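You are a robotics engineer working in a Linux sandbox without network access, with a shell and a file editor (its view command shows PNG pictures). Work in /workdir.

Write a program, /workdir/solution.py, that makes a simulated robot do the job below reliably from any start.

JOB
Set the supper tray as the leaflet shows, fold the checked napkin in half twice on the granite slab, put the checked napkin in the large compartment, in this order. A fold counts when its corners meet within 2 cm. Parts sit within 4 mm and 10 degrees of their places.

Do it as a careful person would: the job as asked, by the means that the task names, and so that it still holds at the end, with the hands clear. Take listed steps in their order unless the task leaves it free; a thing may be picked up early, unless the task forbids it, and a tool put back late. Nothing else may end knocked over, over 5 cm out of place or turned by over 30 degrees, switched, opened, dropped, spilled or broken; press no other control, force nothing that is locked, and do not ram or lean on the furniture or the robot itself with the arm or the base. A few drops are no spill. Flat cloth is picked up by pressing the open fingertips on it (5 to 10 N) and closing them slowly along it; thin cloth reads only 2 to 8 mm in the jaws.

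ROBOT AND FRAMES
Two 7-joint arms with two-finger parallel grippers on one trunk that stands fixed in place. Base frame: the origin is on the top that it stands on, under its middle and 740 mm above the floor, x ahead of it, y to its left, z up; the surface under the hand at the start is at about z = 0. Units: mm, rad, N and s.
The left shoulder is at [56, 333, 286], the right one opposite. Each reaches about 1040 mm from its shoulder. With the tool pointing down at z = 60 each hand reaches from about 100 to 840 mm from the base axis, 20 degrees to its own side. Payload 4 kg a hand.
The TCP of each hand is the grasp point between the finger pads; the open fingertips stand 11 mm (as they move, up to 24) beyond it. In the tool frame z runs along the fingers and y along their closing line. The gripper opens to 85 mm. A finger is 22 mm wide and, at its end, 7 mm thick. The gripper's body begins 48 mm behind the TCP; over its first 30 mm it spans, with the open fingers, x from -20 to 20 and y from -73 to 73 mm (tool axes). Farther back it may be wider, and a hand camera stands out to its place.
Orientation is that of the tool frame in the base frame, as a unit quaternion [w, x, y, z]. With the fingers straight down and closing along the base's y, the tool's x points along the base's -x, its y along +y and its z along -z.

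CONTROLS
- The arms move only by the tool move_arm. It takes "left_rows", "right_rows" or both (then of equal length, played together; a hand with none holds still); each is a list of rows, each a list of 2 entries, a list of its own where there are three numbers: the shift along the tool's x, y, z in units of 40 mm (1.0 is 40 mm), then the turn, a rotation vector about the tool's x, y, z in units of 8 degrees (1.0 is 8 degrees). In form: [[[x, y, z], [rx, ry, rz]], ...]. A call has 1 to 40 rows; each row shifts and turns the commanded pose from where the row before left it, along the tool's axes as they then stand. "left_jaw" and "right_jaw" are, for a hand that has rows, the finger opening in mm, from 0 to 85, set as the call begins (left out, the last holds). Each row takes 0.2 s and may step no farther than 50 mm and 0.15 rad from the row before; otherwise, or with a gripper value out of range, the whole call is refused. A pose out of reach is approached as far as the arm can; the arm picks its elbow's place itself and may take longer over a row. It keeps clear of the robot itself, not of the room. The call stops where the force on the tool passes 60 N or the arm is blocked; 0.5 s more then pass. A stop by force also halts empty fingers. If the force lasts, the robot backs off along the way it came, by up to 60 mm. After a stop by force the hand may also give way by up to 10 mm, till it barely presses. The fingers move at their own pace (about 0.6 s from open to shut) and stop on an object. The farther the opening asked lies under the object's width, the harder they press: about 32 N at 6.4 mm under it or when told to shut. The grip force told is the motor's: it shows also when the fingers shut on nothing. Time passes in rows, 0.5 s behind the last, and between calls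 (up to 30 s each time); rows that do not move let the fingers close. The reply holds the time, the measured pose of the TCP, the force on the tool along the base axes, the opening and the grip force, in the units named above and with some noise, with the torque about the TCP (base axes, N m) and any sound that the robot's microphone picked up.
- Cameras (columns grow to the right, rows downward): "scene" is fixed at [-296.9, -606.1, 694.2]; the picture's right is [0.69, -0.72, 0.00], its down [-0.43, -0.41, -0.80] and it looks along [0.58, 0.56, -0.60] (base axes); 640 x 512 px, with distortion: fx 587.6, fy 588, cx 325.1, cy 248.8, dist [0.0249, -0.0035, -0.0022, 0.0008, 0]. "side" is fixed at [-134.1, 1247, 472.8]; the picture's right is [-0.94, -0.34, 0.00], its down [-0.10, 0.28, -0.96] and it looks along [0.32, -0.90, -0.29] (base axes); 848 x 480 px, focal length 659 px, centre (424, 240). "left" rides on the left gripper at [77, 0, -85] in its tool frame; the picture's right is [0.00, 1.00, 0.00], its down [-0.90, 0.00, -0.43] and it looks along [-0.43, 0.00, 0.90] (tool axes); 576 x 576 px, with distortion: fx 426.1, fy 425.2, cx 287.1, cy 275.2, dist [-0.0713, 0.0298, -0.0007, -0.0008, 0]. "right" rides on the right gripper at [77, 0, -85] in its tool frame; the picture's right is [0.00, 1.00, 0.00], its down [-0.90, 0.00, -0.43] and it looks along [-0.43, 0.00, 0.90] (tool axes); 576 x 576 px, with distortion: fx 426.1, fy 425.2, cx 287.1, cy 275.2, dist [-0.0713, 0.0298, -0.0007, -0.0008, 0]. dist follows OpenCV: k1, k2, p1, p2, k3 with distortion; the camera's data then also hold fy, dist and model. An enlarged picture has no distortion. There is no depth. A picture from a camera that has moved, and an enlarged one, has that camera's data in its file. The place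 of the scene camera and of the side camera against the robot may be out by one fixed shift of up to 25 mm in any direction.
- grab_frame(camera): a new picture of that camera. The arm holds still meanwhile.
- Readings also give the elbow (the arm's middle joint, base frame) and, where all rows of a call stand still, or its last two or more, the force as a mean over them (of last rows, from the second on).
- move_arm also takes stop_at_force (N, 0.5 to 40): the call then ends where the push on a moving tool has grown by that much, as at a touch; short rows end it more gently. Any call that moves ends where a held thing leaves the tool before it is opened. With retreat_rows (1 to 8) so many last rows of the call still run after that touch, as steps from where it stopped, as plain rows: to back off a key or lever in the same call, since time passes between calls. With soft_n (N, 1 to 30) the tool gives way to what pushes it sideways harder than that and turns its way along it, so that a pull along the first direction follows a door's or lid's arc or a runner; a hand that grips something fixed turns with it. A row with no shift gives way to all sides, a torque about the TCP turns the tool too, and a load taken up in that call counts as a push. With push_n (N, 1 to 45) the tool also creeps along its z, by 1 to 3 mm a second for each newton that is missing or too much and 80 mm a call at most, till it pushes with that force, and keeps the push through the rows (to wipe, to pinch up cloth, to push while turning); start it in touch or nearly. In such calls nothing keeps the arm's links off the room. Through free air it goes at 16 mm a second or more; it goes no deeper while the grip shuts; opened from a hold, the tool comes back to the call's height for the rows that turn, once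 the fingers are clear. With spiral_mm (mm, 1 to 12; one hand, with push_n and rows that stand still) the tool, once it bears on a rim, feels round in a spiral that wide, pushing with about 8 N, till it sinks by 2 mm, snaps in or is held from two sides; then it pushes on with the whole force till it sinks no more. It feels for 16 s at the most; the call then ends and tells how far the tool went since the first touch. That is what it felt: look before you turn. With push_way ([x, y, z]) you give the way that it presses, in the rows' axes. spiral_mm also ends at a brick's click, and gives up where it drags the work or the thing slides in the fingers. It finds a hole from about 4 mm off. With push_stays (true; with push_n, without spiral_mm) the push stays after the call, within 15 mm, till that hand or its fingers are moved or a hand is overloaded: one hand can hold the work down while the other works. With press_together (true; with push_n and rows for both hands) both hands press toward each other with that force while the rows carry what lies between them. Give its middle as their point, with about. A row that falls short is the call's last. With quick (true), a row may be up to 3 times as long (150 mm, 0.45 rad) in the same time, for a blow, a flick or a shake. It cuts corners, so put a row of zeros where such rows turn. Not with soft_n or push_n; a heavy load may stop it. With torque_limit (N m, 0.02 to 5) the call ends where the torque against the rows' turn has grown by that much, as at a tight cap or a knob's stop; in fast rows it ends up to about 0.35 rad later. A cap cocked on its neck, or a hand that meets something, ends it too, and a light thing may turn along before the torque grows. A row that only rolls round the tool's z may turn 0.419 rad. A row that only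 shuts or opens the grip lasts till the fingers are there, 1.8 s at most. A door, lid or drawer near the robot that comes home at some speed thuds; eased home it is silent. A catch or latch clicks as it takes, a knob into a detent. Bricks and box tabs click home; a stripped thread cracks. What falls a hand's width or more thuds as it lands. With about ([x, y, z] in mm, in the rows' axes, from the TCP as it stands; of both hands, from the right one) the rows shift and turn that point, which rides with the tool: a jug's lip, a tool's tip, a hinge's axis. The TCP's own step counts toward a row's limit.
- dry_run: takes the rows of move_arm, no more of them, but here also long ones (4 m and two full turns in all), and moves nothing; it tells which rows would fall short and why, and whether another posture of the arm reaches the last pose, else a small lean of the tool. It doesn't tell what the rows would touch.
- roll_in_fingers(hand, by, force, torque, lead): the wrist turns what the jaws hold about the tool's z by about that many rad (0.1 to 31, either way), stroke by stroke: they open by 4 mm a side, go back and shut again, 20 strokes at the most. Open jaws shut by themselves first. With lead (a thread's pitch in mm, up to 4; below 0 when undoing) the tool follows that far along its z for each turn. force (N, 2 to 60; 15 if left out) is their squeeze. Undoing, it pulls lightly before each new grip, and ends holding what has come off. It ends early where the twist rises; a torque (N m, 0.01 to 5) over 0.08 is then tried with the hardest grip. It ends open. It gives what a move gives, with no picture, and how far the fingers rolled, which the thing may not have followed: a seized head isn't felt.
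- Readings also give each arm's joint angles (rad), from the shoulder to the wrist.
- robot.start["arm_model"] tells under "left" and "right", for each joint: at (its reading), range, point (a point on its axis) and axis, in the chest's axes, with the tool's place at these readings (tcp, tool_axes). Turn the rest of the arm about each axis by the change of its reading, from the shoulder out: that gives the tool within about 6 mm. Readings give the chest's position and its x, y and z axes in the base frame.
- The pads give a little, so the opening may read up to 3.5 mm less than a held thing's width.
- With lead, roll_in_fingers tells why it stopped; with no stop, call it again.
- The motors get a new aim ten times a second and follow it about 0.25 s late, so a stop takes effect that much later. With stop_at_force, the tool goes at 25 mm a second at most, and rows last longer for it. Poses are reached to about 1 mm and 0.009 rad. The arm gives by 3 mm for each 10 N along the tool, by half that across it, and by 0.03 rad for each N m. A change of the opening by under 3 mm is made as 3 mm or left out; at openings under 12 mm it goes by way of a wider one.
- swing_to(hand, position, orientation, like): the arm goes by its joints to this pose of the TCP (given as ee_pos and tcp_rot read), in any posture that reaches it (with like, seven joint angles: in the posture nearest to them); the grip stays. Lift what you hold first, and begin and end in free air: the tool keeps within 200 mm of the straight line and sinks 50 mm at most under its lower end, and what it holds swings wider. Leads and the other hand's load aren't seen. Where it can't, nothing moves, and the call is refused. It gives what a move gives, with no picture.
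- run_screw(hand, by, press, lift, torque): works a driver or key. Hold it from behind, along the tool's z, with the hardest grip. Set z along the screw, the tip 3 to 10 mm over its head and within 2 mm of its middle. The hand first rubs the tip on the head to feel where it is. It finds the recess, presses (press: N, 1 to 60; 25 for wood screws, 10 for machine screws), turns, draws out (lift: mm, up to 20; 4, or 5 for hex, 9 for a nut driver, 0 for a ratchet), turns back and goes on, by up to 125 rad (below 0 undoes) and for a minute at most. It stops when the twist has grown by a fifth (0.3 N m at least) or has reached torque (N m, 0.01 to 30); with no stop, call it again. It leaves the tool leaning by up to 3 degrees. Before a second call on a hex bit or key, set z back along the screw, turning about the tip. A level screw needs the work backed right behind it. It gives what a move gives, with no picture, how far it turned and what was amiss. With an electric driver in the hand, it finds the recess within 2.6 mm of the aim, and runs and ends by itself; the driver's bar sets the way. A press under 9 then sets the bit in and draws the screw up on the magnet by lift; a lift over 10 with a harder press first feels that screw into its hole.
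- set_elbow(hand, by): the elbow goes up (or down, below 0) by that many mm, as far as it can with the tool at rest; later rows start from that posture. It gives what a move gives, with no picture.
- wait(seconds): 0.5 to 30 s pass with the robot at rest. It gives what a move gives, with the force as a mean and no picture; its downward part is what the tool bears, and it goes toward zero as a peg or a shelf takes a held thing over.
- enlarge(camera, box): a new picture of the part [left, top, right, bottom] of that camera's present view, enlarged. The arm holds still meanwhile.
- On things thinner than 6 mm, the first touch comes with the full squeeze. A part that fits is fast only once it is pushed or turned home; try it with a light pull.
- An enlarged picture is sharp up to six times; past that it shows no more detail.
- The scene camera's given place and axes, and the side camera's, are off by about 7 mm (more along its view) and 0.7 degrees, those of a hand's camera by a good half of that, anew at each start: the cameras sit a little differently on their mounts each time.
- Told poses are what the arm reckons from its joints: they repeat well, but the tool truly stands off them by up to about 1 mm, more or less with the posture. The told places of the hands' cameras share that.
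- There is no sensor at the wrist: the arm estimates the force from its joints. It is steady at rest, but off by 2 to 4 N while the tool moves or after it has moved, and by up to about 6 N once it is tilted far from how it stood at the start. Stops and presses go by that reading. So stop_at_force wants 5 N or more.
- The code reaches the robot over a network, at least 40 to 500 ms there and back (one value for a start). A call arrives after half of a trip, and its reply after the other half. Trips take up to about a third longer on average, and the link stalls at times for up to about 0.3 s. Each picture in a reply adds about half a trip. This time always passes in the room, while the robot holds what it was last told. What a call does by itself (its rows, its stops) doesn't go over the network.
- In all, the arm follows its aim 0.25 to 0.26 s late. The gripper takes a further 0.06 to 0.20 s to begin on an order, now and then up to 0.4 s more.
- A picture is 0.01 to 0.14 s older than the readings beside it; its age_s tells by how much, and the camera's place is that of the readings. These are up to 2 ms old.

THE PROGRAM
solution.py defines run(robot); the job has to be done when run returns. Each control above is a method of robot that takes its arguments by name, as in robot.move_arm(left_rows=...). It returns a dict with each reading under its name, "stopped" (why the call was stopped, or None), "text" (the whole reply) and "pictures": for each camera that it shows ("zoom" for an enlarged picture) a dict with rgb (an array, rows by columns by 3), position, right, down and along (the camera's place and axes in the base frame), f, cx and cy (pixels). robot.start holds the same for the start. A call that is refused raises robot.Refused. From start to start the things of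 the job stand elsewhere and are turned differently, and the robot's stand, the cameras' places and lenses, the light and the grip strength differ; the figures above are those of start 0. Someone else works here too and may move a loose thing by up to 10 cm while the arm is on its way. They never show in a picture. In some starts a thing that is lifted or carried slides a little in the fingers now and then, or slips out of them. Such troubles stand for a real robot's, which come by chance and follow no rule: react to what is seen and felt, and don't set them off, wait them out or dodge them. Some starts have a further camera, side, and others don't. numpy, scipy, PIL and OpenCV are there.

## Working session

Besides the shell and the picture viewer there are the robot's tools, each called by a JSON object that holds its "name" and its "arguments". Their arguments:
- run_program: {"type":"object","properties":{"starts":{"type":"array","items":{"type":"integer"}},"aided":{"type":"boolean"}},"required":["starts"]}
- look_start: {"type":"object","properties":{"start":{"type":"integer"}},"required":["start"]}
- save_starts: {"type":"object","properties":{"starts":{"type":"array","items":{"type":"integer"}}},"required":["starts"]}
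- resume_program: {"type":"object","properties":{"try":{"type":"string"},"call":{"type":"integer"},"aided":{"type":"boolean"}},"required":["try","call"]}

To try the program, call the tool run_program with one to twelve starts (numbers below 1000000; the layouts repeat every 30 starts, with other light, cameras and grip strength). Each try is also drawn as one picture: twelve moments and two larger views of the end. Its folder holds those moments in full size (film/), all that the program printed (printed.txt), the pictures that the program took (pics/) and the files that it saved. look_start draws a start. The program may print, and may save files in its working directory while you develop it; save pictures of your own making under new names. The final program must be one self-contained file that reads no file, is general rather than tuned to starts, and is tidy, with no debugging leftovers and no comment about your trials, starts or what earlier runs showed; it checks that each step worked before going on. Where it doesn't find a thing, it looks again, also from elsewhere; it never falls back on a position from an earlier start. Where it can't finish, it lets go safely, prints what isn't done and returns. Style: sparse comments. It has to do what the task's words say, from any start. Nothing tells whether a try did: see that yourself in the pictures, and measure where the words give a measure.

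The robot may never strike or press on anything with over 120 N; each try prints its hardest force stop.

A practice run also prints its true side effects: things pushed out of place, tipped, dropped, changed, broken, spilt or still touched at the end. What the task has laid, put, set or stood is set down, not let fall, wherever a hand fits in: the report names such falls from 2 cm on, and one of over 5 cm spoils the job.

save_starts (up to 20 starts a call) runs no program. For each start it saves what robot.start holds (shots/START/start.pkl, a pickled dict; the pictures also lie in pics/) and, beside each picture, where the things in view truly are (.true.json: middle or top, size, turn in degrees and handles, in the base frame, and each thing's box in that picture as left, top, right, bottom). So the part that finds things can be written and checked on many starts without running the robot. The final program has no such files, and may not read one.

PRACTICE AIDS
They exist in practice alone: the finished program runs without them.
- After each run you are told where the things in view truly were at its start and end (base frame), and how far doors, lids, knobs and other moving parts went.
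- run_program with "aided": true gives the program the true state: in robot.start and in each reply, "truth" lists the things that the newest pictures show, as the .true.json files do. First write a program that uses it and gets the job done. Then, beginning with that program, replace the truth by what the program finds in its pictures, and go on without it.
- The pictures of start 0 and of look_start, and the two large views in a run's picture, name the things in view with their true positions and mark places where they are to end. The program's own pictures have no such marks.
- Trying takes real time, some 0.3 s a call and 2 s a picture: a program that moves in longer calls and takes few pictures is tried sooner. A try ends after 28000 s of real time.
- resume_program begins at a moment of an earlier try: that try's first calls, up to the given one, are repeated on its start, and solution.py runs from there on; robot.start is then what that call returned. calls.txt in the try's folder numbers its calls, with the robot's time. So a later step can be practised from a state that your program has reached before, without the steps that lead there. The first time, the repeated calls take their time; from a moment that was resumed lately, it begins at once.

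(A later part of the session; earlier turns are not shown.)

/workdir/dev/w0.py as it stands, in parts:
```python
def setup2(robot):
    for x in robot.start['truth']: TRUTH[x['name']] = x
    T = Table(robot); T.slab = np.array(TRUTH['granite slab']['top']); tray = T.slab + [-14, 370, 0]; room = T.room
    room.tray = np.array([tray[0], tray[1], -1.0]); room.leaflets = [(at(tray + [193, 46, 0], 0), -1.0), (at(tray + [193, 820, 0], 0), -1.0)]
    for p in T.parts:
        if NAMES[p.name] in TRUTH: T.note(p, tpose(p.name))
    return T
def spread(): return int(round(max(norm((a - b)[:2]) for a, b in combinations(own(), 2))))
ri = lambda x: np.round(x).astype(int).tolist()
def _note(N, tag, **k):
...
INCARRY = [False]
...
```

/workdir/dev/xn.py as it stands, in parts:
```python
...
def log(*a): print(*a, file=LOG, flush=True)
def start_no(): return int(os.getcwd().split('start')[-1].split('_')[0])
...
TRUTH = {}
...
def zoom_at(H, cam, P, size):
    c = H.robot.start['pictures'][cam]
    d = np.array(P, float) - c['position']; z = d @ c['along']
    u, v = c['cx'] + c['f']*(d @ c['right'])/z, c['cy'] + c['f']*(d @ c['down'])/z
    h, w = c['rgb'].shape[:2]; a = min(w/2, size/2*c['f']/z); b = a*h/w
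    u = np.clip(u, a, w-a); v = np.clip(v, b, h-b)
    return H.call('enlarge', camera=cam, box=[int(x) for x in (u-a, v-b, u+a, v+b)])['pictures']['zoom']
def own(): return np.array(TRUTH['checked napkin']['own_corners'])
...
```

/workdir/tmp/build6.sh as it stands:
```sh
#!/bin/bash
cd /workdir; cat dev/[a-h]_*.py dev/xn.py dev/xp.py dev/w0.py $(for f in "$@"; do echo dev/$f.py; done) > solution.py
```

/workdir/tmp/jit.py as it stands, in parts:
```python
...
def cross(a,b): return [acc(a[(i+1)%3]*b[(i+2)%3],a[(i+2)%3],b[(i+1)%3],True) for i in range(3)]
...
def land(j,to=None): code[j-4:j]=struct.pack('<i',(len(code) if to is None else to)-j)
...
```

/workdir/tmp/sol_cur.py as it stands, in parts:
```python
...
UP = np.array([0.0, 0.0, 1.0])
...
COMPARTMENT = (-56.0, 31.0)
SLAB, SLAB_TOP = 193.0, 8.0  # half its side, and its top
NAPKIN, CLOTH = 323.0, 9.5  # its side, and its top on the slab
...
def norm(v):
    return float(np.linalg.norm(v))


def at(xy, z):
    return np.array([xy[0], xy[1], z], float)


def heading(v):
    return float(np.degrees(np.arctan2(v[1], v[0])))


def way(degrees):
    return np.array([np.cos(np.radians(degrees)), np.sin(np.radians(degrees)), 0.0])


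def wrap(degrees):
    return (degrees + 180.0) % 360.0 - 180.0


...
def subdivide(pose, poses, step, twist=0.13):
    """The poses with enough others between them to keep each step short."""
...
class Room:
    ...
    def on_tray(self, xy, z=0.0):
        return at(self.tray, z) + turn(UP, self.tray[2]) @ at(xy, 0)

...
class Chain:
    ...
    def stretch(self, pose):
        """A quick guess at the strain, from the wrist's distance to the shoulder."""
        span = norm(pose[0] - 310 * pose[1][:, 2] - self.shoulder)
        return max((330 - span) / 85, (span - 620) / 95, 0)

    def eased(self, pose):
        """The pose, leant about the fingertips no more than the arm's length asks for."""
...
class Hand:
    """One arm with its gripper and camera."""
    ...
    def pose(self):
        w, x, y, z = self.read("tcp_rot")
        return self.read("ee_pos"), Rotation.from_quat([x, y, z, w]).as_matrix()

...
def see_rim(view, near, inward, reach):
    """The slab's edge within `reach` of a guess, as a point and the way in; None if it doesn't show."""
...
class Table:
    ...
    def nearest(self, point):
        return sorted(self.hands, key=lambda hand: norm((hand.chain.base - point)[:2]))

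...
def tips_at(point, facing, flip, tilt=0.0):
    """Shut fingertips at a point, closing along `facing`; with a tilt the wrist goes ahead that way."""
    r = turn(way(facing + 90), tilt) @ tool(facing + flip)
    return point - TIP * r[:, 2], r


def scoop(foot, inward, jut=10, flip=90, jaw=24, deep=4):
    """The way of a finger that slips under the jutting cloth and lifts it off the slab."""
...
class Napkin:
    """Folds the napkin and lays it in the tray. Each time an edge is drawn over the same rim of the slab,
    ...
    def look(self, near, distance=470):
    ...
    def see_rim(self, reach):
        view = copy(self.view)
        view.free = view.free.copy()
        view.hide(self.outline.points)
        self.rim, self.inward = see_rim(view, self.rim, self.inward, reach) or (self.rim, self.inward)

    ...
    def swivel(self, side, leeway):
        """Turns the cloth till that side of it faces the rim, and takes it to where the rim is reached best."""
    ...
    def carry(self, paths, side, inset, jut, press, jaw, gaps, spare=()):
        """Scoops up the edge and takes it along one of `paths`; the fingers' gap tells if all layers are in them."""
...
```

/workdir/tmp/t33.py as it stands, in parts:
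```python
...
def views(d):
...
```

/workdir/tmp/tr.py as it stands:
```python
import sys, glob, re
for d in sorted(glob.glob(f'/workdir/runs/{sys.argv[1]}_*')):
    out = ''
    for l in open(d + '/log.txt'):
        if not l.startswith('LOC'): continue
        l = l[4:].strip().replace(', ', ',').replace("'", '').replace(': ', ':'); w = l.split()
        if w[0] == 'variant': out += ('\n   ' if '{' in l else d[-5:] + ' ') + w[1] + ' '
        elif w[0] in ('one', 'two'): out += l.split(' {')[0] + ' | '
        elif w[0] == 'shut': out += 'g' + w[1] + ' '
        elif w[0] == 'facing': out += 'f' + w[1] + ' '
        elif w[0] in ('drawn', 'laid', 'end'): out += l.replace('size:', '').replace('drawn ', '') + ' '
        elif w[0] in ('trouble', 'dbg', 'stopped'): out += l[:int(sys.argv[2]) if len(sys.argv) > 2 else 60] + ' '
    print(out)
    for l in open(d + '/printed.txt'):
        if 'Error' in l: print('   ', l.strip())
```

{"name": "run_program", "arguments": {"starts": [13321,13353,13410,13442,13483,13507,13536,13564], "aided": true}}

```text
start 13321: the program ran to its end; ended at 277 s after 121 calls; force stops 0; side effects: none; picture: runs/053_start13321/film.png
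truly, at the start (base frame, mm): soup cup middle [119.0, -215.0, 34.0], turned -61.0 degrees; soup cup cover middle [304.0, -238.0, 17.0], turned -103.0 degrees; salt pot middle [503.0, -54.0, 27.0], turned 155.0 degrees; pepper pot middle [505.0, -152.0, 27.0], turned -71.0 degrees; relish dish middle [434.0, -202.0, 16.0], turned -82.0 degrees; beech soup spoon middle [233.0, -122.0, 7.0], turned -121.0 degrees; checked napkin middle [371.0, -806.0, 8.0], its own corners [[209.0, -634.0, 9.0], [202.0, -958.0, 9.0], [525.0, -972.0, 9.0], [532.0, -648.0, 9.0]], 100% lying open; granite slab top [371.0, -806.0, 8.0], turned -91.0 degrees; large compartment top [301.0, -404.0, 6.0], turned -91.0 degrees; supper tray middle [357.0, -435.0, 9.0], turned -91.0 degrees; empanada middle [422.0, 59.0, 23.0], turned -88.0 degrees; leaflet middle [646.0, -390.0, 133.0], turned -91.0 degrees; empanada middle [340.0, 60.0, 23.0], turned -97.0 degrees; walnut board middle [340.0, 60.0, 6.0], turned -91.0 degrees; empanada middle [258.0, 61.0, 23.0], turned -86.0 degrees; white pizza box right front ear middle [468.0, 249.0, 2.0], turned to -0.0 degrees (shut 90.0, open 0.0)
truly, at the end (base frame, mm): soup cup middle [119.0, -215.0, 34.0], turned -61.0 degrees; soup cup cover middle [304.0, -238.0, 17.0], turned -103.0 degrees; salt pot middle [503.0, -54.0, 27.0], turned 155.0 degrees; pepper pot middle [505.0, -152.0, 27.0], turned -71.0 degrees; relish dish middle [434.0, -202.0, 16.0], turned -82.0 degrees; beech soup spoon middle [233.0, -122.0, 7.0], turned -121.0 degrees; checked napkin middle [299.0, -404.0, 14.0], its own corners [[380.0, -344.0, 7.0], [372.0, -324.0, 7.0], [375.0, -324.0, 7.0], [350.0, -385.0, 7.0]], 24% lying open; granite slab top [371.0, -806.0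, 8.0], turned -91.0 degrees; large compartment top [301.0, -404.0, 6.0], turned -91.0 degrees; supper tray middle [357.0, -435.0, 9.0], turned -91.0 degrees; leaflet middle [646.0, -390.0, 133.0], turned -91.0 degrees
truly, parts that move: white pizza box right front ear turns from 90 (shut) to 0 (open) degrees: -0 at the start, -0 to -0 on the way, -0 at the end; white pizza box lid turns from 90 (shut) to 0 (open) degrees: 0 at the start, 0 to 0 on the way, 0 at the end; white pizza box right lid wing turns from 90 (shut) to 0 (open) degrees: 0 at the start, 0 to 0 on the way, 0 at the end; white pizza box back wall turns from 90 (shut) to 0 (open) degrees: -0 at the start, -0 to -0 on the way, -0 at the end

start 13353: the program ran to its end; ended at 326 s after 139 calls; force stops 0; side effects: none; picture: runs/053_start13353/film.png
truly, at the start (base frame, mm): soup cup middle [98.0, -72.0, 34.0], turned -141.0 degrees; soup cup cover middle [260.0, -11.0, 17.0], turned -125.0 degrees; salt pot middle [429.0, 120.0, 27.0], turned 133.0 degrees; pepper pot middle [475.0, 150.0, 27.0], turned -144.0 degrees; relish dish middle [401.0, -43.0, 16.0], turned -117.0 degrees; beech soup spoon middle [228.0, 78.0, 7.0], turned -80.0 degrees; checked napkin middle [371.0, -594.0, 8.0], its own corners [[209.0, -422.0, 9.0], [202.0, -746.0, 9.0], [525.0, -759.0, 9.0], [532.0, -436.0, 9.0]], 100% lying open; granite slab top [371.0, -593.0, 8.0], turned -91.0 degrees; large compartment top [301.0, -192.0, 6.0], turned -91.0 degrees; leaflet middle [646.0, -178.0, 133.0], turned -91.0 degrees; supper tray middle [357.0, -223.0, 9.0], turned -91.0 degrees; empanada middle [422.0, 271.0, 23.0], turned -88.0 degrees
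truly, at the end (base frame, mm): soup cup middle [98.0, -72.0, 34.0], turned -141.0 degrees; soup cup cover middle [260.0, -11.0, 17.0], turned -125.0 degrees; salt pot middle [429.0, 120.0, 27.0], turned 133.0 degrees; pepper pot middle [475.0, 150.0, 27.0], turned -144.0 degrees; relish dish middle [401.0, -43.0, 16.0], turned -117.0 degrees; beech soup spoon middle [228.0, 78.0, 7.0], turned -80.0 degrees; checked napkin middle [304.0, -190.0, 14.0], its own corners [[379.0, -106.0, 7.0], [364.0, -104.0, 8.0], [366.0, -109.0, 9.0], [364.0, -117.0, 7.0]], 26% lying open; granite slab top [371.0, -593.0, 8.0], turned -91.0 degrees; large compartment top [301.0, -192.0, 6.0], turned -91.0 degrees; supper tray middle [357.0, -223.0, 9.0], turned -91.0 degrees; leaflet middle [646.0, -178.0, 133.0], turned -91.0 degrees
truly, parts that move: white pizza box left back ear turns from 90 (shut) to 0 (open) degrees: 0 at the start, 0 to 0 on the way, 0 at the end; white pizza box left lid wing turns from 90 (shut) to 0 (open) degrees: 0 at the start, 0 to 0 on the way, 0 at the end; white pizza box back wall turns from 90 (shut) to 0 (open) degrees: -0 at the start, -0 to -0 on the way, -0 at the end; white pizza box lid turns from 90 (shut) to 0 (open) degrees: 0 at the start, 0 to 0 on the way, 0 at the end; white pizza box left side turns from 90 (shut) to 0 (open) degrees: 0 at the start, 0 to 0 on the way, 0 at the end; white pizza box lid flap turns from 90 (shut) to 0 (open) degrees: 0 at the start, 0 to 0 on the way, 0 at the end

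start 13410: the program ran to its end; ended at 317 s after 149 calls; force stops 0; side effects: none; picture: runs/053_start13410/film.png
truly, at the start (base frame, mm): soup cup middle [277.0, 378.0, 34.0], turned -109.0 degrees; soup cup cover middle [344.0, 318.0, 17.0], turned -93.0 degrees; salt pot middle [447.0, 454.0, 27.0], turned 125.0 degrees; pepper pot middle [530.0, 531.0, 27.0], turned -140.0 degrees; relish dish middle [460.0, 334.0, 16.0], turned -91.0 degrees; beech soup spoon middle [193.0, 418.0, 7.0], turned -59.0 degrees; checked napkin middle [371.0, -241.0, 8.0], its own corners [[209.0, -69.0, 9.0], [202.0, -392.0, 9.0], [525.0, -406.0, 9.0], [532.0, -82.0, 9.0]], 100% lying open; granite slab top [371.0, -240.0, 8.0], turned -91.0 degrees; large compartment top [301.0, 161.0, 6.0], turned -91.0 degrees; empanada middle [340.0, 626.0, 23.0], turned -97.0 degrees; empanada middle [258.0, 627.0, 23.0], turned -86.0 degrees; white pizza box inner wall middle [352.0, 764.0, 2.0], turned to 0.0 degrees (shut 90.0, open 0.0); white pizza box wall top middle [352.0, 791.0, 2.0], turned to -0.0 degrees (shut 90.0, open 0.0); walnut board middle [340.0, 626.0, 6.0], turned -91.0 degrees; empanada middle [422.0, 624.0, 23.0], turned -88.0 degrees; white pizza box front wall middle [353.0, 818.0, 2.0], turned to -0.0 degrees (shut 90.0, open 0.0)
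truly, at the end (base frame, mm): soup cup middle [277.0, 378.0, 34.0], turned -109.0 degrees; soup cup cover middle [343.0, 323.0, 17.0], turned -97.0 degrees; salt pot middle [447.0, 454.0, 27.0], turned 125.0 degrees; pepper pot middle [530.0, 531.0, 27.0], turned -140.0 degrees; relish dish middle [460.0, 334.0, 16.0], turned -91.0 degrees; beech soup spoon middle [193.0, 418.0, 7.0], turned -59.0 degrees; checked napkin middle [305.0, 175.0, 9.0], its own corners [[209.0, 235.0, 7.0], [221.0, 237.0, 7.0], [246.0, 268.0, 20.0], [241.0, 260.0, 7.0]], 30% lying open; granite slab top [371.0, -240.0, 8.0], turned -91.0 degrees; large compartment top [301.0, 161.0, 6.0], turned -91.0 degrees; supper tray middle [357.0, 130.0, 9.0], turned -91.0 degrees; leaflet middle [646.0, 176.0, 133.0], turned -91.0 degrees
truly, parts that move: white pizza box inner wall turns from 90 (shut) to 0 (open) degrees: 0 at the start, 0 to 0 on the way, 0 at the end; white pizza box wall top turns from 90 (shut) to 0 (open) degrees: -0 at the start, -0 to -0 on the way, -0 at the end; white pizza box front wall turns from 90 (shut) to 0 (open) degrees: -0 at the start, -0 to -0 on the way, -0 at the end

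start 13442: the program ran to its end; ended at 236 s after 101 calls; force stops 0; side effects: none; picture: runs/053_start13442/film.png
truly, at the start (base frame, mm): soup cup middle [270.0, 428.0, 34.0], turned -118.0 degrees; soup cup cover middle [388.0, 401.0, 17.0], turned -88.0 degrees; salt pot middle [488.0, 572.0, 27.0], turned 119.0 degrees; pepper pot middle [584.0, 579.0, 27.0], turned -162.0 degrees; relish dish middle [500.0, 486.0, 16.0], turned -52.0 degrees; beech soup spoon middle [170.0, 454.0, 7.0], turned -52.0 degrees; checked napkin middle [371.0, -170.0, 8.0], its own corners [[209.0, 2.0, 9.0], [202.0, -322.0, 9.0], [525.0, -335.0, 9.0], [532.0, -12.0, 9.0]], 100% lying open; granite slab top [371.0, -169.0, 8.0], turned -91.0 degrees; large compartment top [301.0, 232.0, 6.0], turned -91.0 degrees; empanada middle [422.0, 695.0, 23.0], turned -88.0 degrees; empanada middle [340.0, 696.0, 23.0], turned -97.0 degrees; walnut board middle [340.0, 696.0, 6.0], turned -91.0 degrees; supper tray middle [357.0, 201.0, 9.0], turned -91.0 degrees; empanada middle [258.0, 698.0, 23.0], turned -86.0 degrees; leaflet middle [646.0, 247.0, 133.0], turned -91.0 degrees; white pizza box inner wall middle [352.0, 834.0, 2.0], turned to 0.0 degrees (shut 90.0, open 0.0)
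truly, at the end (base frame, mm): soup cup middle [270.0, 428.0, 34.0], turned -118.0 degrees; soup cup cover middle [388.0, 401.0, 17.0], turned -88.0 degrees; salt pot middle [488.0, 572.0, 27.0], turned 119.0 degrees; pepper pot middle [584.0, 579.0, 27.0], turned -162.0 degrees; relish dish middle [500.0, 486.0, 16.0], turned -52.0 degrees; beech soup spoon middle [170.0, 454.0, 7.0], turned -52.0 degrees; checked napkin middle [303.0, 228.0, 13.0], its own corners [[216.0, 304.0, 7.0], [225.0, 293.0, 7.0], [243.0, 322.0, 7.0], [232.0, 280.0, 7.0]], 27% lying open; large compartment top [301.0, 232.0, 6.0], turned -91.0 degrees; supper tray middle [357.0, 201.0, 9.0], turned -91.0 degrees; leaflet middle [646.0, 247.0, 133.0], turned -91.0 degrees; empanada middle [258.0, 698.0, 23.0], turned -86.0 degrees
truly, parts that move: white pizza box inner wall turns from 90 (shut) to 0 (open) degrees: 0 at the start, 0 to 0 on the way, 0 at the end

start 13483: the program ran to its end; ended at 225 s after 107 calls; force stops 0; side effects: none; picture: runs/053_start13483/film.png
truly, at the start (base frame, mm): soup cup middle [270.0, 349.0, 34.0], turned -82.0 degrees; soup cup cover middle [416.0, 380.0, 17.0], turned -92.0 degrees; salt pot middle [472.0, 497.0, 27.0], turned 49.0 degrees; pepper pot middle [510.0, 434.0, 27.0], turned -59.0 degrees; relish dish middle [536.0, 542.0, 16.0], turned -54.0 degrees; beech soup spoon middle [328.0, 483.0, 7.0], turned -88.0 degrees; checked napkin middle [407.0, -205.0, 8.0], its own corners [[244.0, -33.0, 9.0], [237.0, -357.0, 9.0], [560.0, -370.0, 9.0], [567.0, -47.0, 9.0]], 100% lying open; granite slab top [406.0, -205.0, 8.0], turned -91.0 degrees; large compartment top [336.0, 197.0, 6.0], turned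 -91.0 degrees; empanada middle [457.0, 660.0, 23.0], turned -88.0 degrees; empanada middle [375.0, 661.0, 23.0], turned -97.0 degrees; walnut board middle [375.0, 661.0, 6.0], turned -91.0 degrees; supper tray middle [392.0, 166.0, 9.0], turned -91.0 degrees; empanada middle [293.0, 662.0, 23.0], turned -86.0 degrees; white pizza box inner wall middle [387.0, 799.0, 2.0], turned to 0.0 degrees (shut 90.0, open 0.0); white pizza box right front ear middle [503.0, 850.0, 2.0], turned to -0.0 degrees (shut 90.0, open 0.0)
truly, at the end (base frame, mm): soup cup middle [270.0, 349.0, 34.0], turned -82.0 degrees; soup cup cover middle [416.0, 380.0, 17.0], turned -92.0 degrees; salt pot middle [472.0, 497.0, 27.0], turned 49.0 degrees; pepper pot middle [510.0, 434.0, 27.0], turned -59.0 degrees; relish dish middle [536.0, 542.0, 16.0], turned -54.0 degrees; beech soup spoon middle [328.0, 483.0, 7.0], turned -88.0 degrees; checked napkin middle [401.0, -287.0, 19.0], its own corners [[333.0, -196.0, 9.0], [343.0, -205.0, 9.0], [315.0, -239.0, 9.0], [328.0, -244.0, 9.0]], 25% lying open; granite slab top [406.0, -205.0, 8.0], turned -91.0 degrees; large compartment top [336.0, 197.0, 6.0], turned -91.0 degrees
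truly, parts that move: white pizza box inner wall turns from 90 (shut) to 0 (open) degrees: 0 at the start, 0 to 0 on the way, 0 at the end; white pizza box right front ear turns from 90 (shut) to 0 (open) degrees: -0 at the start, -0 to -0 on the way, -0 at the end

start 13507: the program ran to its end; ended at 226 s after 102 calls; force stops 0; side effects: none; picture: runs/053_start13507/film.png
truly, at the start (base frame, mm): soup cup middle [195.0, 393.0, 34.0], turned -91.0 degrees; soup cup cover middle [359.0, 448.0, 17.0], turned -61.0 degrees; salt pot middle [471.0, 526.0, 27.0], turned -104.0 degrees; pepper pot middle [545.0, 609.0, 27.0], turned -119.0 degrees; relish dish middle [511.0, 457.0, 16.0], turned -95.0 degrees; beech soup spoon middle [264.0, 553.0, 7.0], turned -97.0 degrees; checked napkin middle [407.0, -135.0, 8.0], its own corners [[244.0, 37.0, 9.0], [237.0, -286.0, 9.0], [560.0, -300.0, 9.0], [567.0, 24.0, 9.0]], 100% lying open; granite slab top [406.0, -134.0, 8.0], turned -91.0 degrees; large compartment top [336.0, 267.0, 6.0], turned -91.0 degrees; empanada middle [457.0, 730.0, 23.0], turned -88.0 degrees; empanada middle [375.0, 732.0, 23.0], turned -97.0 degrees; walnut board middle [375.0, 732.0, 6.0], turned -91.0 degrees; supper tray middle [392.0, 236.0, 9.0], turned -91.0 degrees; empanada middle [293.0, 733.0, 23.0], turned -86.0 degrees; leaflet middle [682.0, 282.0, 133.0], turned -91.0 degrees; white pizza box inner wall middle [387.0, 870.0, 2.0], turned to 0.0 degrees (shut 90.0, open 0.0)
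truly, at the end (base frame, mm): soup cup middle [195.0, 393.0, 34.0], turned -91.0 degrees; soup cup cover middle [359.0, 448.0, 17.0], turned -61.0 degrees; salt pot middle [471.0, 526.0, 27.0], turned -104.0 degrees; pepper pot middle [545.0, 609.0, 27.0], turned -119.0 degrees; relish dish middle [511.0, 457.0, 16.0], turned -95.0 degrees; beech soup spoon middle [264.0, 553.0, 7.0], turned -97.0 degrees; checked napkin middle [415.0, -195.0, 17.0], its own corners [[343.0, -109.0, 9.0], [356.0, -107.0, 10.0], [351.0, -106.0, 9.0], [345.0, -164.0, 9.0]], 26% lying open; granite slab top [406.0, -134.0, 8.0], turned -91.0 degrees; large compartment top [336.0, 267.0, 6.0], turned -91.0 degrees
truly, parts that move: white pizza box inner wall turns from 90 (shut) to 0 (open) degrees: 0 at the start, 0 to 0 on the way, 0 at the end

start 13536: the program ran to its end; ended at 291 s after 116 calls; force stops 0; side effects: none; picture: runs/053_start13536/film.png
truly, at the start (base frame, mm): soup cup middle [106.0, -219.0, 34.0], turned -32.0 degrees; soup cup cover middle [248.0, -190.0, 17.0], turned -114.0 degrees; salt pot middle [501.0, -48.0, 27.0], turned 130.0 degrees; pepper pot middle [455.0, -117.0, 27.0], turned -36.0 degrees; relish dish middle [396.0, -270.0, 16.0], turned -95.0 degrees; beech soup spoon middle [216.0, -116.0, 7.0], turned -87.0 degrees; checked napkin middle [371.0, -806.0, 8.0], its own corners [[209.0, -634.0, 9.0], [202.0, -958.0, 9.0], [525.0, -972.0, 9.0], [532.0, -648.0, 9.0]], 100% lying open; granite slab top [371.0, -806.0, 8.0], turned -91.0 degrees; large compartment top [301.0, -404.0, 6.0], turned -91.0 degrees; supper tray middle [357.0, -435.0, 9.0], turned -91.0 degrees; leaflet middle [646.0, -390.0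, 133.0], turned -91.0 degrees; empanada middle [422.0, 59.0, 23.0], turned -88.0 degrees; empanada middle [340.0, 60.0, 23.0], turned -97.0 degrees; walnut board middle [340.0, 60.0, 6.0], turned -91.0 degrees; white pizza box right front ear middle [468.0, 249.0, 2.0], turned to -0.0 degrees (shut 90.0, open 0.0); empanada middle [258.0, 61.0, 23.0], turned -86.0 degrees
truly, at the end (base frame, mm): soup cup middle [106.0, -219.0, 34.0], turned -32.0 degrees; soup cup cover middle [248.0, -190.0, 17.0], turned -114.0 degrees; salt pot middle [501.0, -48.0, 27.0], turned 130.0 degrees; pepper pot middle [455.0, -117.0, 27.0], turned -36.0 degrees; relish dish middle [396.0, -270.0, 16.0], turned -95.0 degrees; beech soup spoon middle [216.0, -116.0, 7.0], turned -87.0 degrees; checked napkin middle [298.0, -403.0, 13.0], its own corners [[375.0, -319.0, 7.0], [376.0, -322.0, 7.0], [371.0, -325.0, 8.0], [355.0, -366.0, 7.0]], 26% lying open; granite slab top [371.0, -806.0, 8.0], turned -91.0 degrees; large compartment top [301.0, -404.0, 6.0], turned -91.0 degrees; supper tray middle [357.0, -435.0, 9.0], turned -91.0 degrees; leaflet middle [646.0, -390.0, 133.0], turned -91.0 degrees
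truly, parts that move: white pizza box right front ear turns from 90 (shut) to 0 (open) degrees: -0 at the start, -0 to -0 on the way, -0 at the end; white pizza box lid flap turns from 90 (shut) to 0 (open) degrees: 0 at the start, 0 to 0 on the way, 0 at the end; white pizza box left lid wing turns from 90 (shut) to 0 (open) degrees: 0 at the start, 0 to 0 on the way, 0 at the end; white pizza box lid turns from 90 (shut) to 0 (open) degrees: 0 at the start, 0 to 0 on the way, 0 at the end; white pizza box left back ear turns from 90 (shut) to 0 (open) degrees: 0 at the start, 0 to 0 on the way, 0 at the end; white pizza box right lid wing turns from 90 (shut) to 0 (open) degrees: 0 at the start, 0 to 0 on the way, 0 at the end

start 13564: the program ran to its end; ended at 172 s after 67 calls; force stops 0; side effects: none; picture: runs/053_start13564/film.png
truly, at the start (base frame, mm): soup cup middle [143.0, 6.0, 34.0], turned -72.0 degrees; soup cup cover middle [373.0, -22.0, 17.0], turned -105.0 degrees; salt pot middle [442.0, 121.0, 27.0], turned -176.0 degrees; pepper pot middle [480.0, 65.0, 27.0], turned 71.0 degrees; relish dish middle [505.0, 169.0, 16.0], turned 58.0 degrees; beech soup spoon middle [283.0, 100.0, 7.0], turned -77.0 degrees; checked napkin middle [371.0, -594.0, 8.0], its own corners [[209.0, -422.0, 9.0], [202.0, -746.0, 9.0], [525.0, -759.0, 9.0], [532.0, -436.0, 9.0]], 100% lying open; granite slab top [371.0, -593.0, 8.0], turned -91.0 degrees; large compartment top [301.0, -192.0, 6.0], turned -91.0 degrees; leaflet middle [646.0, -178.0, 133.0], turned -91.0 degrees; supper tray middle [357.0, -223.0, 9.0], turned -91.0 degrees; empanada middle [422.0, 271.0, 23.0], turned -88.0 degrees
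truly, at the end (base frame, mm): soup cup middle [143.0, 6.0, 34.0], turned -72.0 degrees; soup cup cover middle [373.0, -22.0, 17.0], turned -105.0 degrees; salt pot middle [442.0, 121.0, 27.0], turned -176.0 degrees; pepper pot middle [480.0, 65.0, 27.0], turned 71.0 degrees; relish dish middle [505.0, 169.0, 16.0], turned 58.0 degrees; beech soup spoon middle [283.0, 100.0, 7.0], turned -77.0 degrees; checked napkin middle [307.0, -633.0, 13.0], its own corners [[411.0, -692.0, 9.0], [381.0, -708.0, 9.0], [384.0, -704.0, 10.0], [362.0, -691.0, 9.0]], 28% lying open; granite slab top [371.0, -593.0, 8.0], turned -91.0 degrees; large compartment top [301.0, -192.0, 6.0], turned -91.0 degrees; supper tray middle [357.0, -223.0, 9.0], turned -91.0 degrees
truly, parts that move: white pizza box back wall turns from 90 (shut) to 0 (open) degrees: -0 at the start, -0 to -0 on the way, -0 at the end; white pizza box lid turns from 90 (shut) to 0 (open) degrees: 0 at the start, 0 to 0 on the way, 0 at the end; white pizza box left side turns from 90 (shut) to 0 (open) degrees: 0 at the start, 0 to 0 on the way, 0 at the end
```

```bash
cd /workdir; python tmp/tr.py 053
```

```text
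13321 1 g1.7 one [2,6] [7,4] t27 | g2.0 two [2,-2] [6,-3] [-1,4] sp 10 t35 | 
   {} [2,-2] [6,-3] [-1,4] sp 10 t34 {jut:10.9} f179 g2.9 laid [-5,-3] [-9,-5] [-11,9] sp 14 t41 {off:[2,9],[158,157]} 
   {jut:17,deep:12,land:42} [-1,-3] [-8,-5] [-10,9] sp 15 t36 {jut:17.6} f179 g2.9 laid [-4,-5] [-23,-9] [-32,4] sp 32 t51 {off:[-7,0],[149,158]} 
   {jut:9,deep:3,jaw:48,L:2} [-1,-3] [-20,-3] [-24,10] sp 26 t43 {jut:7.3} f-91 g3.2 laid [-3,0] [5,-20] [-24,-61] sp 66 t41 {off:[-3,0],[155,159]} 
13353 3 g1.5 one [-1,5] [7,3] t26 | g2.0 two [2,1] [7,-1] [2,7] sp 9 t35 | 
   {jut:17,deep:12,land:42} [4,-2] [9,-3] [4,5] sp 9 t37 {jut:17.3} f179 g2.7 laid [0,-2] [0,-6] [-10,-1] sp 11 t34 {off:[8,7],[158,159]} 
   {jut:9,deep:3,jaw:48,L:2} [0,-1] [1,-5] [-9,0] sp 11 t31 {jut:9.1} f179 g2.7 laid [-4,-1] [-5,-7] [-16,1] sp 16 t39 {off:[-1,0],[160,158]} 
   {L:1} [-2,-1] [-3,-6] [-14,2] sp 14 t31 {jut:14.5} f-91 g2.4 laid [-2,5] [13,3] [-2,-8] sp 19 t40 {off:[2,1],[155,163]} 
13410 0 g1.7 one [-4,5] [3,4] t26 | g2.0 two [-1,7] [0,1] [-7,0] sp 9 t31 | 
   {L:1} [1,6] [1,1] [-6,1] sp 9 t32 {jut:11.6} f-91 g2.8 laid [3,10] [26,22] [1,11] sp 34 t28 {off:[6,3],[168,159]} 
   {} [3,10] [27,22] [2,12] sp 35 t29 {jut:11.2} f-91 g2.8 laid [1,11] [35,26] [14,24] sp 44 t28 {off:[-2,10],[172,162]} 
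   {jut:17,deep:12,land:42} [1,10] [35,26] [15,23] sp 44 t29 {jut:16.4} f-91 g2.8 laid [2,12] [34,36] [26,32] sp 50 t24 {off:[4,12],[171,170]} 
13442 2 g1.5 one [-5,7] [-2,5] t25 | g1.9 two [-3,7] [0,-2] [-6,-6] sp 13 t29 | 
   {} [-3,7] [-1,-2] [-7,-5] sp 13 t31 {jut:11.1} f-91 g3.0 laid [-3,8] [18,20] [2,12] sp 27 t33 {off:[4,2],[167,166]} 
   {jut:17,deep:12,land:42} [-3,8] [20,19] [3,12] sp 28 t27 {jut:16.2} f-91 g2.2 laid [-4,7] [29,30] [-8,16] sp 42 t42 {off:[-6,5],[165,163]} 
   {jut:9,deep:3,jaw:48,L:2} [-3,8] [31,29] [-6,17] sp 42 t34 {jut:8.5} f-91 g2.2 laid [-11,9] [19,27] [-24,17] sp 43 t43 {off:[1,-5],[160,163]} 
13483 13 g1.6 one [-6,5] [2,4] t26 | g2.0 two [0,6] [2,2] [-3,2] sp 6 t30 | 
   {jut:17,deep:12,land:42} [1,7] [3,2] [-2,3] sp 7 t31 {jut:17.0} f-91 g7.5 laid [1,8] [-15,-17] [-10,9] sp 30 t40 {off:[-8,-1],[160,153]} 
   {jut:9,deep:3,jaw:48,L:2} [-2,7] [-11,-22] [-12,3] sp 30 t37 {jut:9.4} f-91 g2.9 laid [-9,10] [-43,-17] [-48,-4] sp 48 t47 {off:[3,-12],[144,161]} 
13507 7 g1.7 one [-1,9] [-2,7] t26 | g1.9 two [-2,3] [-4,-2] [-13,-7] sp 15 t32 | 
   {jut:9,deep:3,jaw:48,L:2} [-2,4] [-4,-1] [-14,-4] sp 15 t33 {jut:9.3} f-91 g2.4 laid [2,13] [3,8] [-55,3] sp 58 t37 {off:[1,8],[157,156]} 
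13536 6 stopped stopped in row 2 (right hand):the held thing left th g1.6 one [4,1] [20,-2] t27 | g1.9 two [6,-4] [5,-2] [5,19] sp 23 t28 | 
   {L:1} [6,-4] [5,-1] [4,20] sp 24 t29 {jut:11.5} f179 g2.9 laid [5,-5] [12,-3] [6,15] sp 20 t33 {off:[9,3],[161,162]} 
   {} stopped stopped in row 2 (right hand):the held thing left th stopped stopped in row 2 (right hand):the held thing left th [5,-4] [12,-2] [6,16] sp 20 t33 {jut:11.0} f179 g3.2 laid [2,-5] [3,-10] [-9,10] sp 23 t32 {off:[6,-1],[159,159]} 
   {jut:17,deep:12,land:42} [3,-5] [4,-9] [-7,11] sp 23 t30 {jut:17.5} f-91 g2.9 laid [5,3] [4,6] [-15,-41] sp 51 t41 {off:[-3,0],[159,163]} 
13564 4 g1.4 one [1,9] [1,7] t24 | g2.2 two [-3,-2] [8,-3] [-2,0] sp 11 t35 | 
   {} [-3,-3] [9,-3] [-1,0] sp 12 t35 {jut:12.6} f179 g2.5 laid [-3,-4] [27,12] [-22,13] sp 49 t41 {off:[8,11],[169,157]} 
```

```bash
cd /workdir; for s in 13483 13507 13410 13442 13353 13564; do python - <<EOF
import pickle
V=[]
with open('runs/053_start$s/views.pkl','rb') as f:
    while True:
        try: V.append(pickle.load(f))
        except EOFError: break
print($s,[(v['call'],v['tag']) for v in V if v['tag']=='two'], V[-1]['mount'].round(2), V[-1]['wood'])
EOF
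done
cat > dev/w3.py <<'EOF'
TUNE = dict(jut=17, deep=12, jaw=40, inset=68, press=48, land=54, L=1, edge=3, ct=0, trace=1, high=255)
LAND = {1: ((190, 190, 0), (150, 148, 0), (80, 72, 5), (40, 40, 12), (12, 22, 22), (0, 14, 28)),
        2: ((190, 190, -15), (150, 148, -15), (80, 72, -15), (40, 40, -10), (14, 22, 4), (0, 14, 20)),
        3: ((190, 190, -25), (150, 148, -25), (85, 72, -25), (48, 40, -25), (22, 20, -10), (0, 14, 15)),
        4: ((190, 190, 0), (150, 148, 0), (100, 80, 0), (62, 42, 0), (30, 18, 0), (0, 14, 20))}
def lay2(self, box, facings, foot, jut):
    chain, inward, options = self.hand.chain, self.inward, []
    offset = (foot - self.centre) @ np.cross(UP, -inward); land = LAND[TUNE['L']]; ct = TUNE['ct']
    for facing, flip in product(facings, (90, -90)):
        end = box + TUNE['land'] * way(facing) + offset * way(facing + 90)
        lift = [chain.eased(tips_at(at(foot + far * inward, z), heading(-inward), flip, tilt)) for far, z, tilt in TUNE.get('lift', ((15, 60, 35), (45, 120, 20), (90, 195, ct/2))) + ((110, TUNE['high'], ct),)]
        down = [chain.eased(tips_at(at(end - far * way(facing), z + box[2]), facing, flip, tilt)) for far, z, tilt in ((land[0][0], TUNE['high'], ct), *land)]
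        if min(norm((p - chain.base)[:2]) for p, _ in subdivide(lift[-1], down, 40)) > 190:
            options.append((abs(wrap(facing - heading(-inward))) / 400, scoop(foot, inward, jut, -flip, TUNE['jaw'], TUNE['deep']) + lift + down))
    _note(self, 'drawn', jut=round(float(jut), 1)); self.C0 = own()
    return options
_move = Hand.move
CUR = [None]
def _move2(H, poses, **k):
    if not (INCARRY[0] and len(poses) > 8 and k.get('step') == 25 and CUR[0] and TUNE['trace']): return _move(H, poses, **k)
    out = []
    for i, p in enumerate(poses):
        stop = _move(H, [p], **k); C = own()[CUR[0].order]; m = np.median(C, axis=0)
        top = np.argsort(-CUR[0].C0[CUR[0].order][:, 2]); out.append('/'.join(str(int(norm(c - m))) for c in C))
        if i in TUNE.get('zoom', ()): zoom_at(H, 'scene', H.pose[0] - 60*UP, 300)
    log('LOC trace', ' '.join(out)); return stop
Hand.move = _move2
def transport(N, side, box, facings):
    CUR[0] = N
    N.carry(partial(lay2, N, box, facings), side, inset=TUNE['inset'], jut=TUNE['jut'], press=TUNE['press'], jaw=TUNE['jaw'], gaps=(2.45, 4.2), spare=('tray',))
    N.look(box, 330); _note(N, 'laid', off=ri((at(TRUTH['checked napkin']['centre'], 0) - box)[:2]), size=ri(N.outline.size))
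def series(N, variants, tray_last=True):
    base = dict(TUNE); TUNE.update(variants[0]); side = N.aside
    if TUNE['edge'] == 3: N.swivel(N.inward, 80)
    else: N.swivel(-N.aside, 80); side = -N.aside if False else None
    for i, v in enumerate(variants):
        TUNE.clear(); TUNE.update(base); TUNE.update(v); log('LOC variant', v)
        side = N.aside * np.sign((at(own().mean(0), 0) - N.centre) @ N.aside) if not os.environ.get('MOCK') else N.aside
        box = at(N.centre, 2); box += (125 - (box - N.rim) @ N.inward)*N.inward
        if i < len(variants) - tray_last: transport(N, side, box, [heading(-N.inward)])
        else: transport(N, side, N.room.on_tray(COMPARTMENT), N.room.tray[2] + np.array([90, 0, -90]))
        if spread() > 35 and not os.environ.get('MOCK'): return
def resumed(robot, old):
    V = []
    with open('/workdir/runs/%s/views.pkl' % old, 'rb') as f:
        while True:
            try: V.append(pickle.load(f))
            except EOFError: break
    TRUTH.update(V[0]['truth']); T = setup2(robot); N = Napkin(T); H = N.hand = T.nearest(T.slab)[0]
    H.mount, H.wood, H.calibrated, T.room.tray = V[-1]['mount'], V[-1]['wood'], True, V[-1]['tray']
    far, middle = way(T.room.tray[2]), way(T.room.tray[2] + 90); c = at(T.slab, 0)
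    N.in_front = H.chain.stretch(scoop(c - SLAB * middle - 100 * far, middle)[1]) >= 0.6
    N.inward, N.aside = (far, middle) if N.in_front else (middle, far); N.rim = c - SLAB*N.inward; N.level = CLOTH + 2
    C = np.array(V[0]['truth']['checked napkin']['own_corners']); o = sorted(range(4), key=lambda i: C[i] @ N.inward); N.order = sorted(o[:2], key=lambda i: C[i] @ N.aside) + sorted(o[2:], key=lambda i: C[i] @ N.aside)
    N.look(at(TRUTH['checked napkin']['centre'], 0), 380); N.see_rim(8); N.count = 3
    return N
def next_job():
    J = json.load(open('/workdir/tmp/jobs.json')); n = len([d for d in os.listdir('/workdir/runs') if d[:3] >= J['first']]) - 1
    return J['jobs'][n]
def run(robot):
    old, variants = next_job(); log('LOC variant', start_no() % 30)
    try: series(resumed(robot, old), [{k: tuple(map(tuple, x)) if k == 'lift' else x for k, x in v.items()} for v in variants], False)
    except Trouble as e: log('LOC trouble', e)
EOF
cat > tmp/jobs.json <<'EOF'
{"first":"054","jobs":[["053_start13483",[{"inset":68,"zoom":[4,7]},{"inset":68,"ct":-25,"L":2,"zoom":[4,7]},{"inset":52,"ct":-25,"L":3,"zoom":[4,7]},{"inset":52,"L":4,"zoom":[4,7]}]],
["053_start13483",[{"edge":4,"inset":45,"zoom":[4,7]},{"edge":4,"inset":58,"zoom":[4,7]},{"edge":4,"inset":50,"ct":-20,"L":2,"zoom":[4,7]}]]]}
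EOF
sed -i "s/elif w\[0\] == 'facing'/elif w[0] == 'trace': out += '<' + l[6:] + '> '\n        elif w[0] == 'facing'/" tmp/tr.py
bash tmp/build6.sh w3; grep -n grab runs/053_start13483/calls.txt | head -14 | tr '\n' ';'
```

```text
13483 [(54, 'two')] [-1.36  0.44  8.42 -0.07 -0.2  -0.02] [182.31094 141.85986  99.79414]
13507 [(86, 'two')] [-1.15 -1.58 -1.56 -0.04 -0.51 -0.05] [146.48105  112.713806  74.658005]
13410 [(72, 'two')] [-3.89  1.99 -5.02 -0.38 -0.21 -0.01] [185.38326 142.6869   93.52521]
13442 [(52, 'two')] [-4.38  3.32 -5.45 -0.08 -0.07 -0.02] [205.40057 156.47546  97.91038]
13353 [(69, 'two')] [ 4.35 -6.33  1.55 -0.14  0.59  0.05] [185.64343 139.67216  84.47671]
13564 [(51, 'two')] [ 2.45 -0.06  6.    0.27 -0.22  0.01] [157.35962 120.21681  75.69234]
3:3 12.2 s grab_frame;5:5 14.1 s grab_frame;7:7 18.4 s grab_frame;9:9 22.1 s grab_frame;16:16 34.1 s grab_frame;18:18 37.1 s grab_frame;29:29 66.3 s grab_frame;36:36 79.0 s grab_frame;43:43 90.3 s grab_frame;45:45 93.4 s grab_frame;54:54 114.1 s grab_frame;61:61 129.9 s grab_frame;68:68 140.3 s grab_frame;77:77 166.5 s grab_frame;
```

{"name": "resume_program", "arguments": {"try": "053_start13483", "call": 54, "aided": true}}

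```text
start 13483: the program crashed; ended at 208 s after 48 calls; force stops 0; side effects: supper napkin is still touched; picture: runs/054_start13483/film.png
truly, at the start (base frame, mm): soup cup middle [270.0, 349.0, 34.0], turned -82.0 degrees; soup cup cover middle [416.0, 380.0, 17.0], turned -92.0 degrees; salt pot middle [472.0, 497.0, 27.0], turned 49.0 degrees; pepper pot middle [510.0, 434.0, 27.0], turned -59.0 degrees; relish dish middle [536.0, 542.0, 16.0], turned -54.0 degrees; beech soup spoon middle [328.0, 483.0, 7.0], turned -88.0 degrees; checked napkin middle [407.0, -205.0, 8.0], its own corners [[244.0, -33.0, 9.0], [237.0, -357.0, 9.0], [560.0, -370.0, 9.0], [567.0, -47.0, 9.0]], 100% lying open; granite slab top [406.0, -205.0, 8.0], turned -91.0 degrees; large compartment top [336.0, 197.0, 6.0], turned -91.0 degrees; empanada middle [457.0, 660.0, 23.0], turned -88.0 degrees; empanada middle [375.0, 661.0, 23.0], turned -97.0 degrees; walnut board middle [375.0, 661.0, 6.0], turned -91.0 degrees; supper tray middle [392.0, 166.0, 9.0], turned -91.0 degrees; empanada middle [293.0, 662.0, 23.0], turned -86.0 degrees; white pizza box inner wall middle [387.0, 799.0, 2.0], turned to 0.0 degrees (shut 90.0, open 0.0); white pizza box right front ear middle [503.0, 850.0, 2.0], turned to -0.0 degrees (shut 90.0, open 0.0)
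truly, at the end (base frame, mm): soup cup middle [270.0, 349.0, 34.0], turned -82.0 degrees; soup cup cover middle [416.0, 380.0, 17.0], turned -92.0 degrees; salt pot middle [472.0, 497.0, 27.0], turned 49.0 degrees; pepper pot middle [510.0, 434.0, 27.0], turned -59.0 degrees; relish dish middle [536.0, 542.0, 16.0], turned -54.0 degrees; beech soup spoon middle [328.0, 483.0, 7.0], turned -88.0 degrees; checked napkin middle [404.0, -139.0, 203.0], its own corners [[492.0, -132.0, 271.0], [484.0, -144.0, 273.0], [478.0, -164.0, 273.0], [477.0, -163.0, 265.0]], 9% lying open; granite slab top [406.0, -205.0, 8.0], turned -91.0 degrees; large compartment top [336.0, 197.0, 6.0], turned -91.0 degrees; supper tray middle [392.0, 166.0, 9.0], turned -91.0 degrees
truly, parts that move: white pizza box inner wall turns from 90 (shut) to 0 (open) degrees: 0 at the start, 0 to 0 on the way, 0 at the end; white pizza box right front ear turns from 90 (shut) to 0 (open) degrees: -0 at the start, -0 to -0 on the way, -0 at the end
Traceback (most recent call last):
  File "solution.py", line 1916, in run
    try: series(resumed(robot, old), [{k: tuple(map(tuple, x)) if k == 'lift' else x for k, x in v.items()} for v in variants], False)
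         ~~~~~~^^^^^^^^^^^^^^^^^^^^^^^^^^^^^^^^^^^^^^^^^^^^^^^^^^^^^^^^^^^^^^^^^^^^^^^^^^^^^^^^^^^^^^^^^^^^^^^^^^^^^^^^^^^^^^^^^^^^^^^
  File "solution.py", line 1894, in series
    if i < len(variants) - tray_last: transport(N, side, box, [heading(-N.inward)])
                                      ~~~~~~~~~^^^^^^^^^^^^^^^^^^^^^^^^^^^^^^^^^^^^
  File "solution.py", line 1884, in transport
    N.carry(partial(lay2, N, box, facings), side, inset=TUNE['inset'], jut=TUNE['jut'], press=TUNE['press'], jaw=TUNE['jaw'], gaps=(2.45, 4.2), spare=('tray',))
    ~~~~~~~^^^^^^^^^^^^^^^^^^^^^^^^^^^^^^^^^^^^^^^^^^^^^^^^^^^^^^^^^^^^^^^^^^^^^^^^^^^^^^^^^^^^^^^^^^^^^^^^^^^^^^^^^^^^^^^^^^^^^^^^^^^^^^^^^^^^^^^^^^^^^^^^^^^^^
  File "solution.py", line 1832, in _carry2
    try: return _carry(N, *a, **k)
                ~~~~~~^^^^^^^^^^^^
  File "solution.py", line 1512, in carry
    stop = hand.move(path[5:], step=25)
  File "solution.py", line 1879, in _move2
    if i in TUNE.get('zoom', ()): zoom_at(H, 'scene', H.pose[0] - 60*UP, 300)
                                  ~~~~~~~^^^^^^^^^^^^^^^^^^^^^^^^^^^^^^^^^^^^
  File "solution.py", line 1634, in zoom_at
    c = H.robot.start['pictures'][cam]
        ~~~~~~~~~~~~~~~~~~~~~~~~~^^^^^
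KeyError: 'scene'
```

{"name": "resume_program", "arguments": {"try": "053_start13483", "call": 54, "aided": true}}

```text
start 13483: the program crashed; ended at 157 s after 25 calls; force stops 0; side effects: supper napkin is still touched; picture: runs/055_start13483/film.png
truly, at the start (base frame, mm): soup cup middle [270.0, 349.0, 34.0], turned -82.0 degrees; soup cup cover middle [416.0, 380.0, 17.0], turned -92.0 degrees; salt pot middle [472.0, 497.0, 27.0], turned 49.0 degrees; pepper pot middle [510.0, 434.0, 27.0], turned -59.0 degrees; relish dish middle [536.0, 542.0, 16.0], turned -54.0 degrees; beech soup spoon middle [328.0, 483.0, 7.0], turned -88.0 degrees; checked napkin middle [407.0, -205.0, 8.0], its own corners [[244.0, -33.0, 9.0], [237.0, -357.0, 9.0], [560.0, -370.0, 9.0], [567.0, -47.0, 9.0]], 100% lying open; granite slab top [406.0, -205.0, 8.0], turned -91.0 degrees; large compartment top [336.0, 197.0, 6.0], turned -91.0 degrees; empanada middle [457.0, 660.0, 23.0], turned -88.0 degrees; empanada middle [375.0, 661.0, 23.0], turned -97.0 degrees; walnut board middle [375.0, 661.0, 6.0], turned -91.0 degrees; supper tray middle [392.0, 166.0, 9.0], turned -91.0 degrees; empanada middle [293.0, 662.0, 23.0], turned -86.0 degrees; white pizza box inner wall middle [387.0, 799.0, 2.0], turned to 0.0 degrees (shut 90.0, open 0.0); white pizza box right front ear middle [503.0, 850.0, 2.0], turned to -0.0 degrees (shut 90.0, open 0.0)
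truly, at the end (base frame, mm): soup cup middle [270.0, 349.0, 34.0], turned -82.0 degrees; soup cup cover middle [416.0, 380.0, 17.0], turned -92.0 degrees; salt pot middle [472.0, 497.0, 27.0], turned 49.0 degrees; pepper pot middle [510.0, 434.0, 27.0], turned -59.0 degrees; relish dish middle [536.0, 542.0, 16.0], turned -54.0 degrees; beech soup spoon middle [328.0, 483.0, 7.0], turned -88.0 degrees; checked napkin middle [407.0, -140.0, 196.0], its own corners [[345.0, -133.0, 287.0], [342.0, -135.0, 278.0], [340.0, -137.0, 280.0], [367.0, -153.0, 250.0]], 9% lying open; granite slab top [406.0, -205.0, 8.0], turned -91.0 degrees; large compartment top [336.0, 197.0, 6.0], turned -91.0 degrees; supper tray middle [392.0, 166.0, 9.0], turned -91.0 degrees
truly, parts that move: white pizza box inner wall turns from 90 (shut) to 0 (open) degrees: 0 at the start, 0 to 0 on the way, 0 at the end; white pizza box right front ear turns from 90 (shut) to 0 (open) degrees: -0 at the start, -0 to -0 on the way, -0 at the end
Traceback (most recent call last):
  File "solution.py", line 1916, in run
    try: series(resumed(robot, old), [{k: tuple(map(tuple, x)) if k == 'lift' else x for k, x in v.items()} for v in variants], False)
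         ~~~~~~^^^^^^^^^^^^^^^^^^^^^^^^^^^^^^^^^^^^^^^^^^^^^^^^^^^^^^^^^^^^^^^^^^^^^^^^^^^^^^^^^^^^^^^^^^^^^^^^^^^^^^^^^^^^^^^^^^^^^^^
  File "solution.py", line 1894, in series
    if i < len(variants) - tray_last: transport(N, side, box, [heading(-N.inward)])
                                      ~~~~~~~~~^^^^^^^^^^^^^^^^^^^^^^^^^^^^^^^^^^^^
  File "solution.py", line 1884, in transport
    N.carry(partial(lay2, N, box, facings), side, inset=TUNE['inset'], jut=TUNE['jut'], press=TUNE['press'], jaw=TUNE['jaw'], gaps=(2.45, 4.2), spare=('tray',))
    ~~~~~~~^^^^^^^^^^^^^^^^^^^^^^^^^^^^^^^^^^^^^^^^^^^^^^^^^^^^^^^^^^^^^^^^^^^^^^^^^^^^^^^^^^^^^^^^^^^^^^^^^^^^^^^^^^^^^^^^^^^^^^^^^^^^^^^^^^^^^^^^^^^^^^^^^^^^^
  File "solution.py", line 1832, in _carry2
    try: return _carry(N, *a, **k)
                ~~~~~~^^^^^^^^^^^^
  File "solution.py", line 1512, in carry
    stop = hand.move(path[5:], step=25)
  File "solution.py", line 1879, in _move2
    if i in TUNE.get('zoom', ()): zoom_at(H, 'scene', H.pose[0] - 60*UP, 300)
                                  ~~~~~~~^^^^^^^^^^^^^^^^^^^^^^^^^^^^^^^^^^^^
  File "solution.py", line 1634, in zoom_at
    c = H.robot.start['pictures'][cam]
        ~~~~~~~~~~~~~~~~~~~~~~~~~^^^^^
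KeyError: 'scene'
```

```bash
cd /workdir; ls runs | tail -3; python tmp/tr.py 054;  python tmp/tr.py 055
```

```text
053_start13564
054_start13483
055_start13483
13483 13 
   {inset:68,zoom:[4,7]} [-1,-7] [-2,-2] [4,-3] sp 7 t30 {jut:15.2} f-91 g3.6 
    KeyError: 'scene'
13483 13 
   {edge:4,inset:45,zoom:[4,7]} [6,-1] [2,-3] [3,2] sp 6 t30 {jut:15.5} f-91 g2.9 
    KeyError: 'scene'
```

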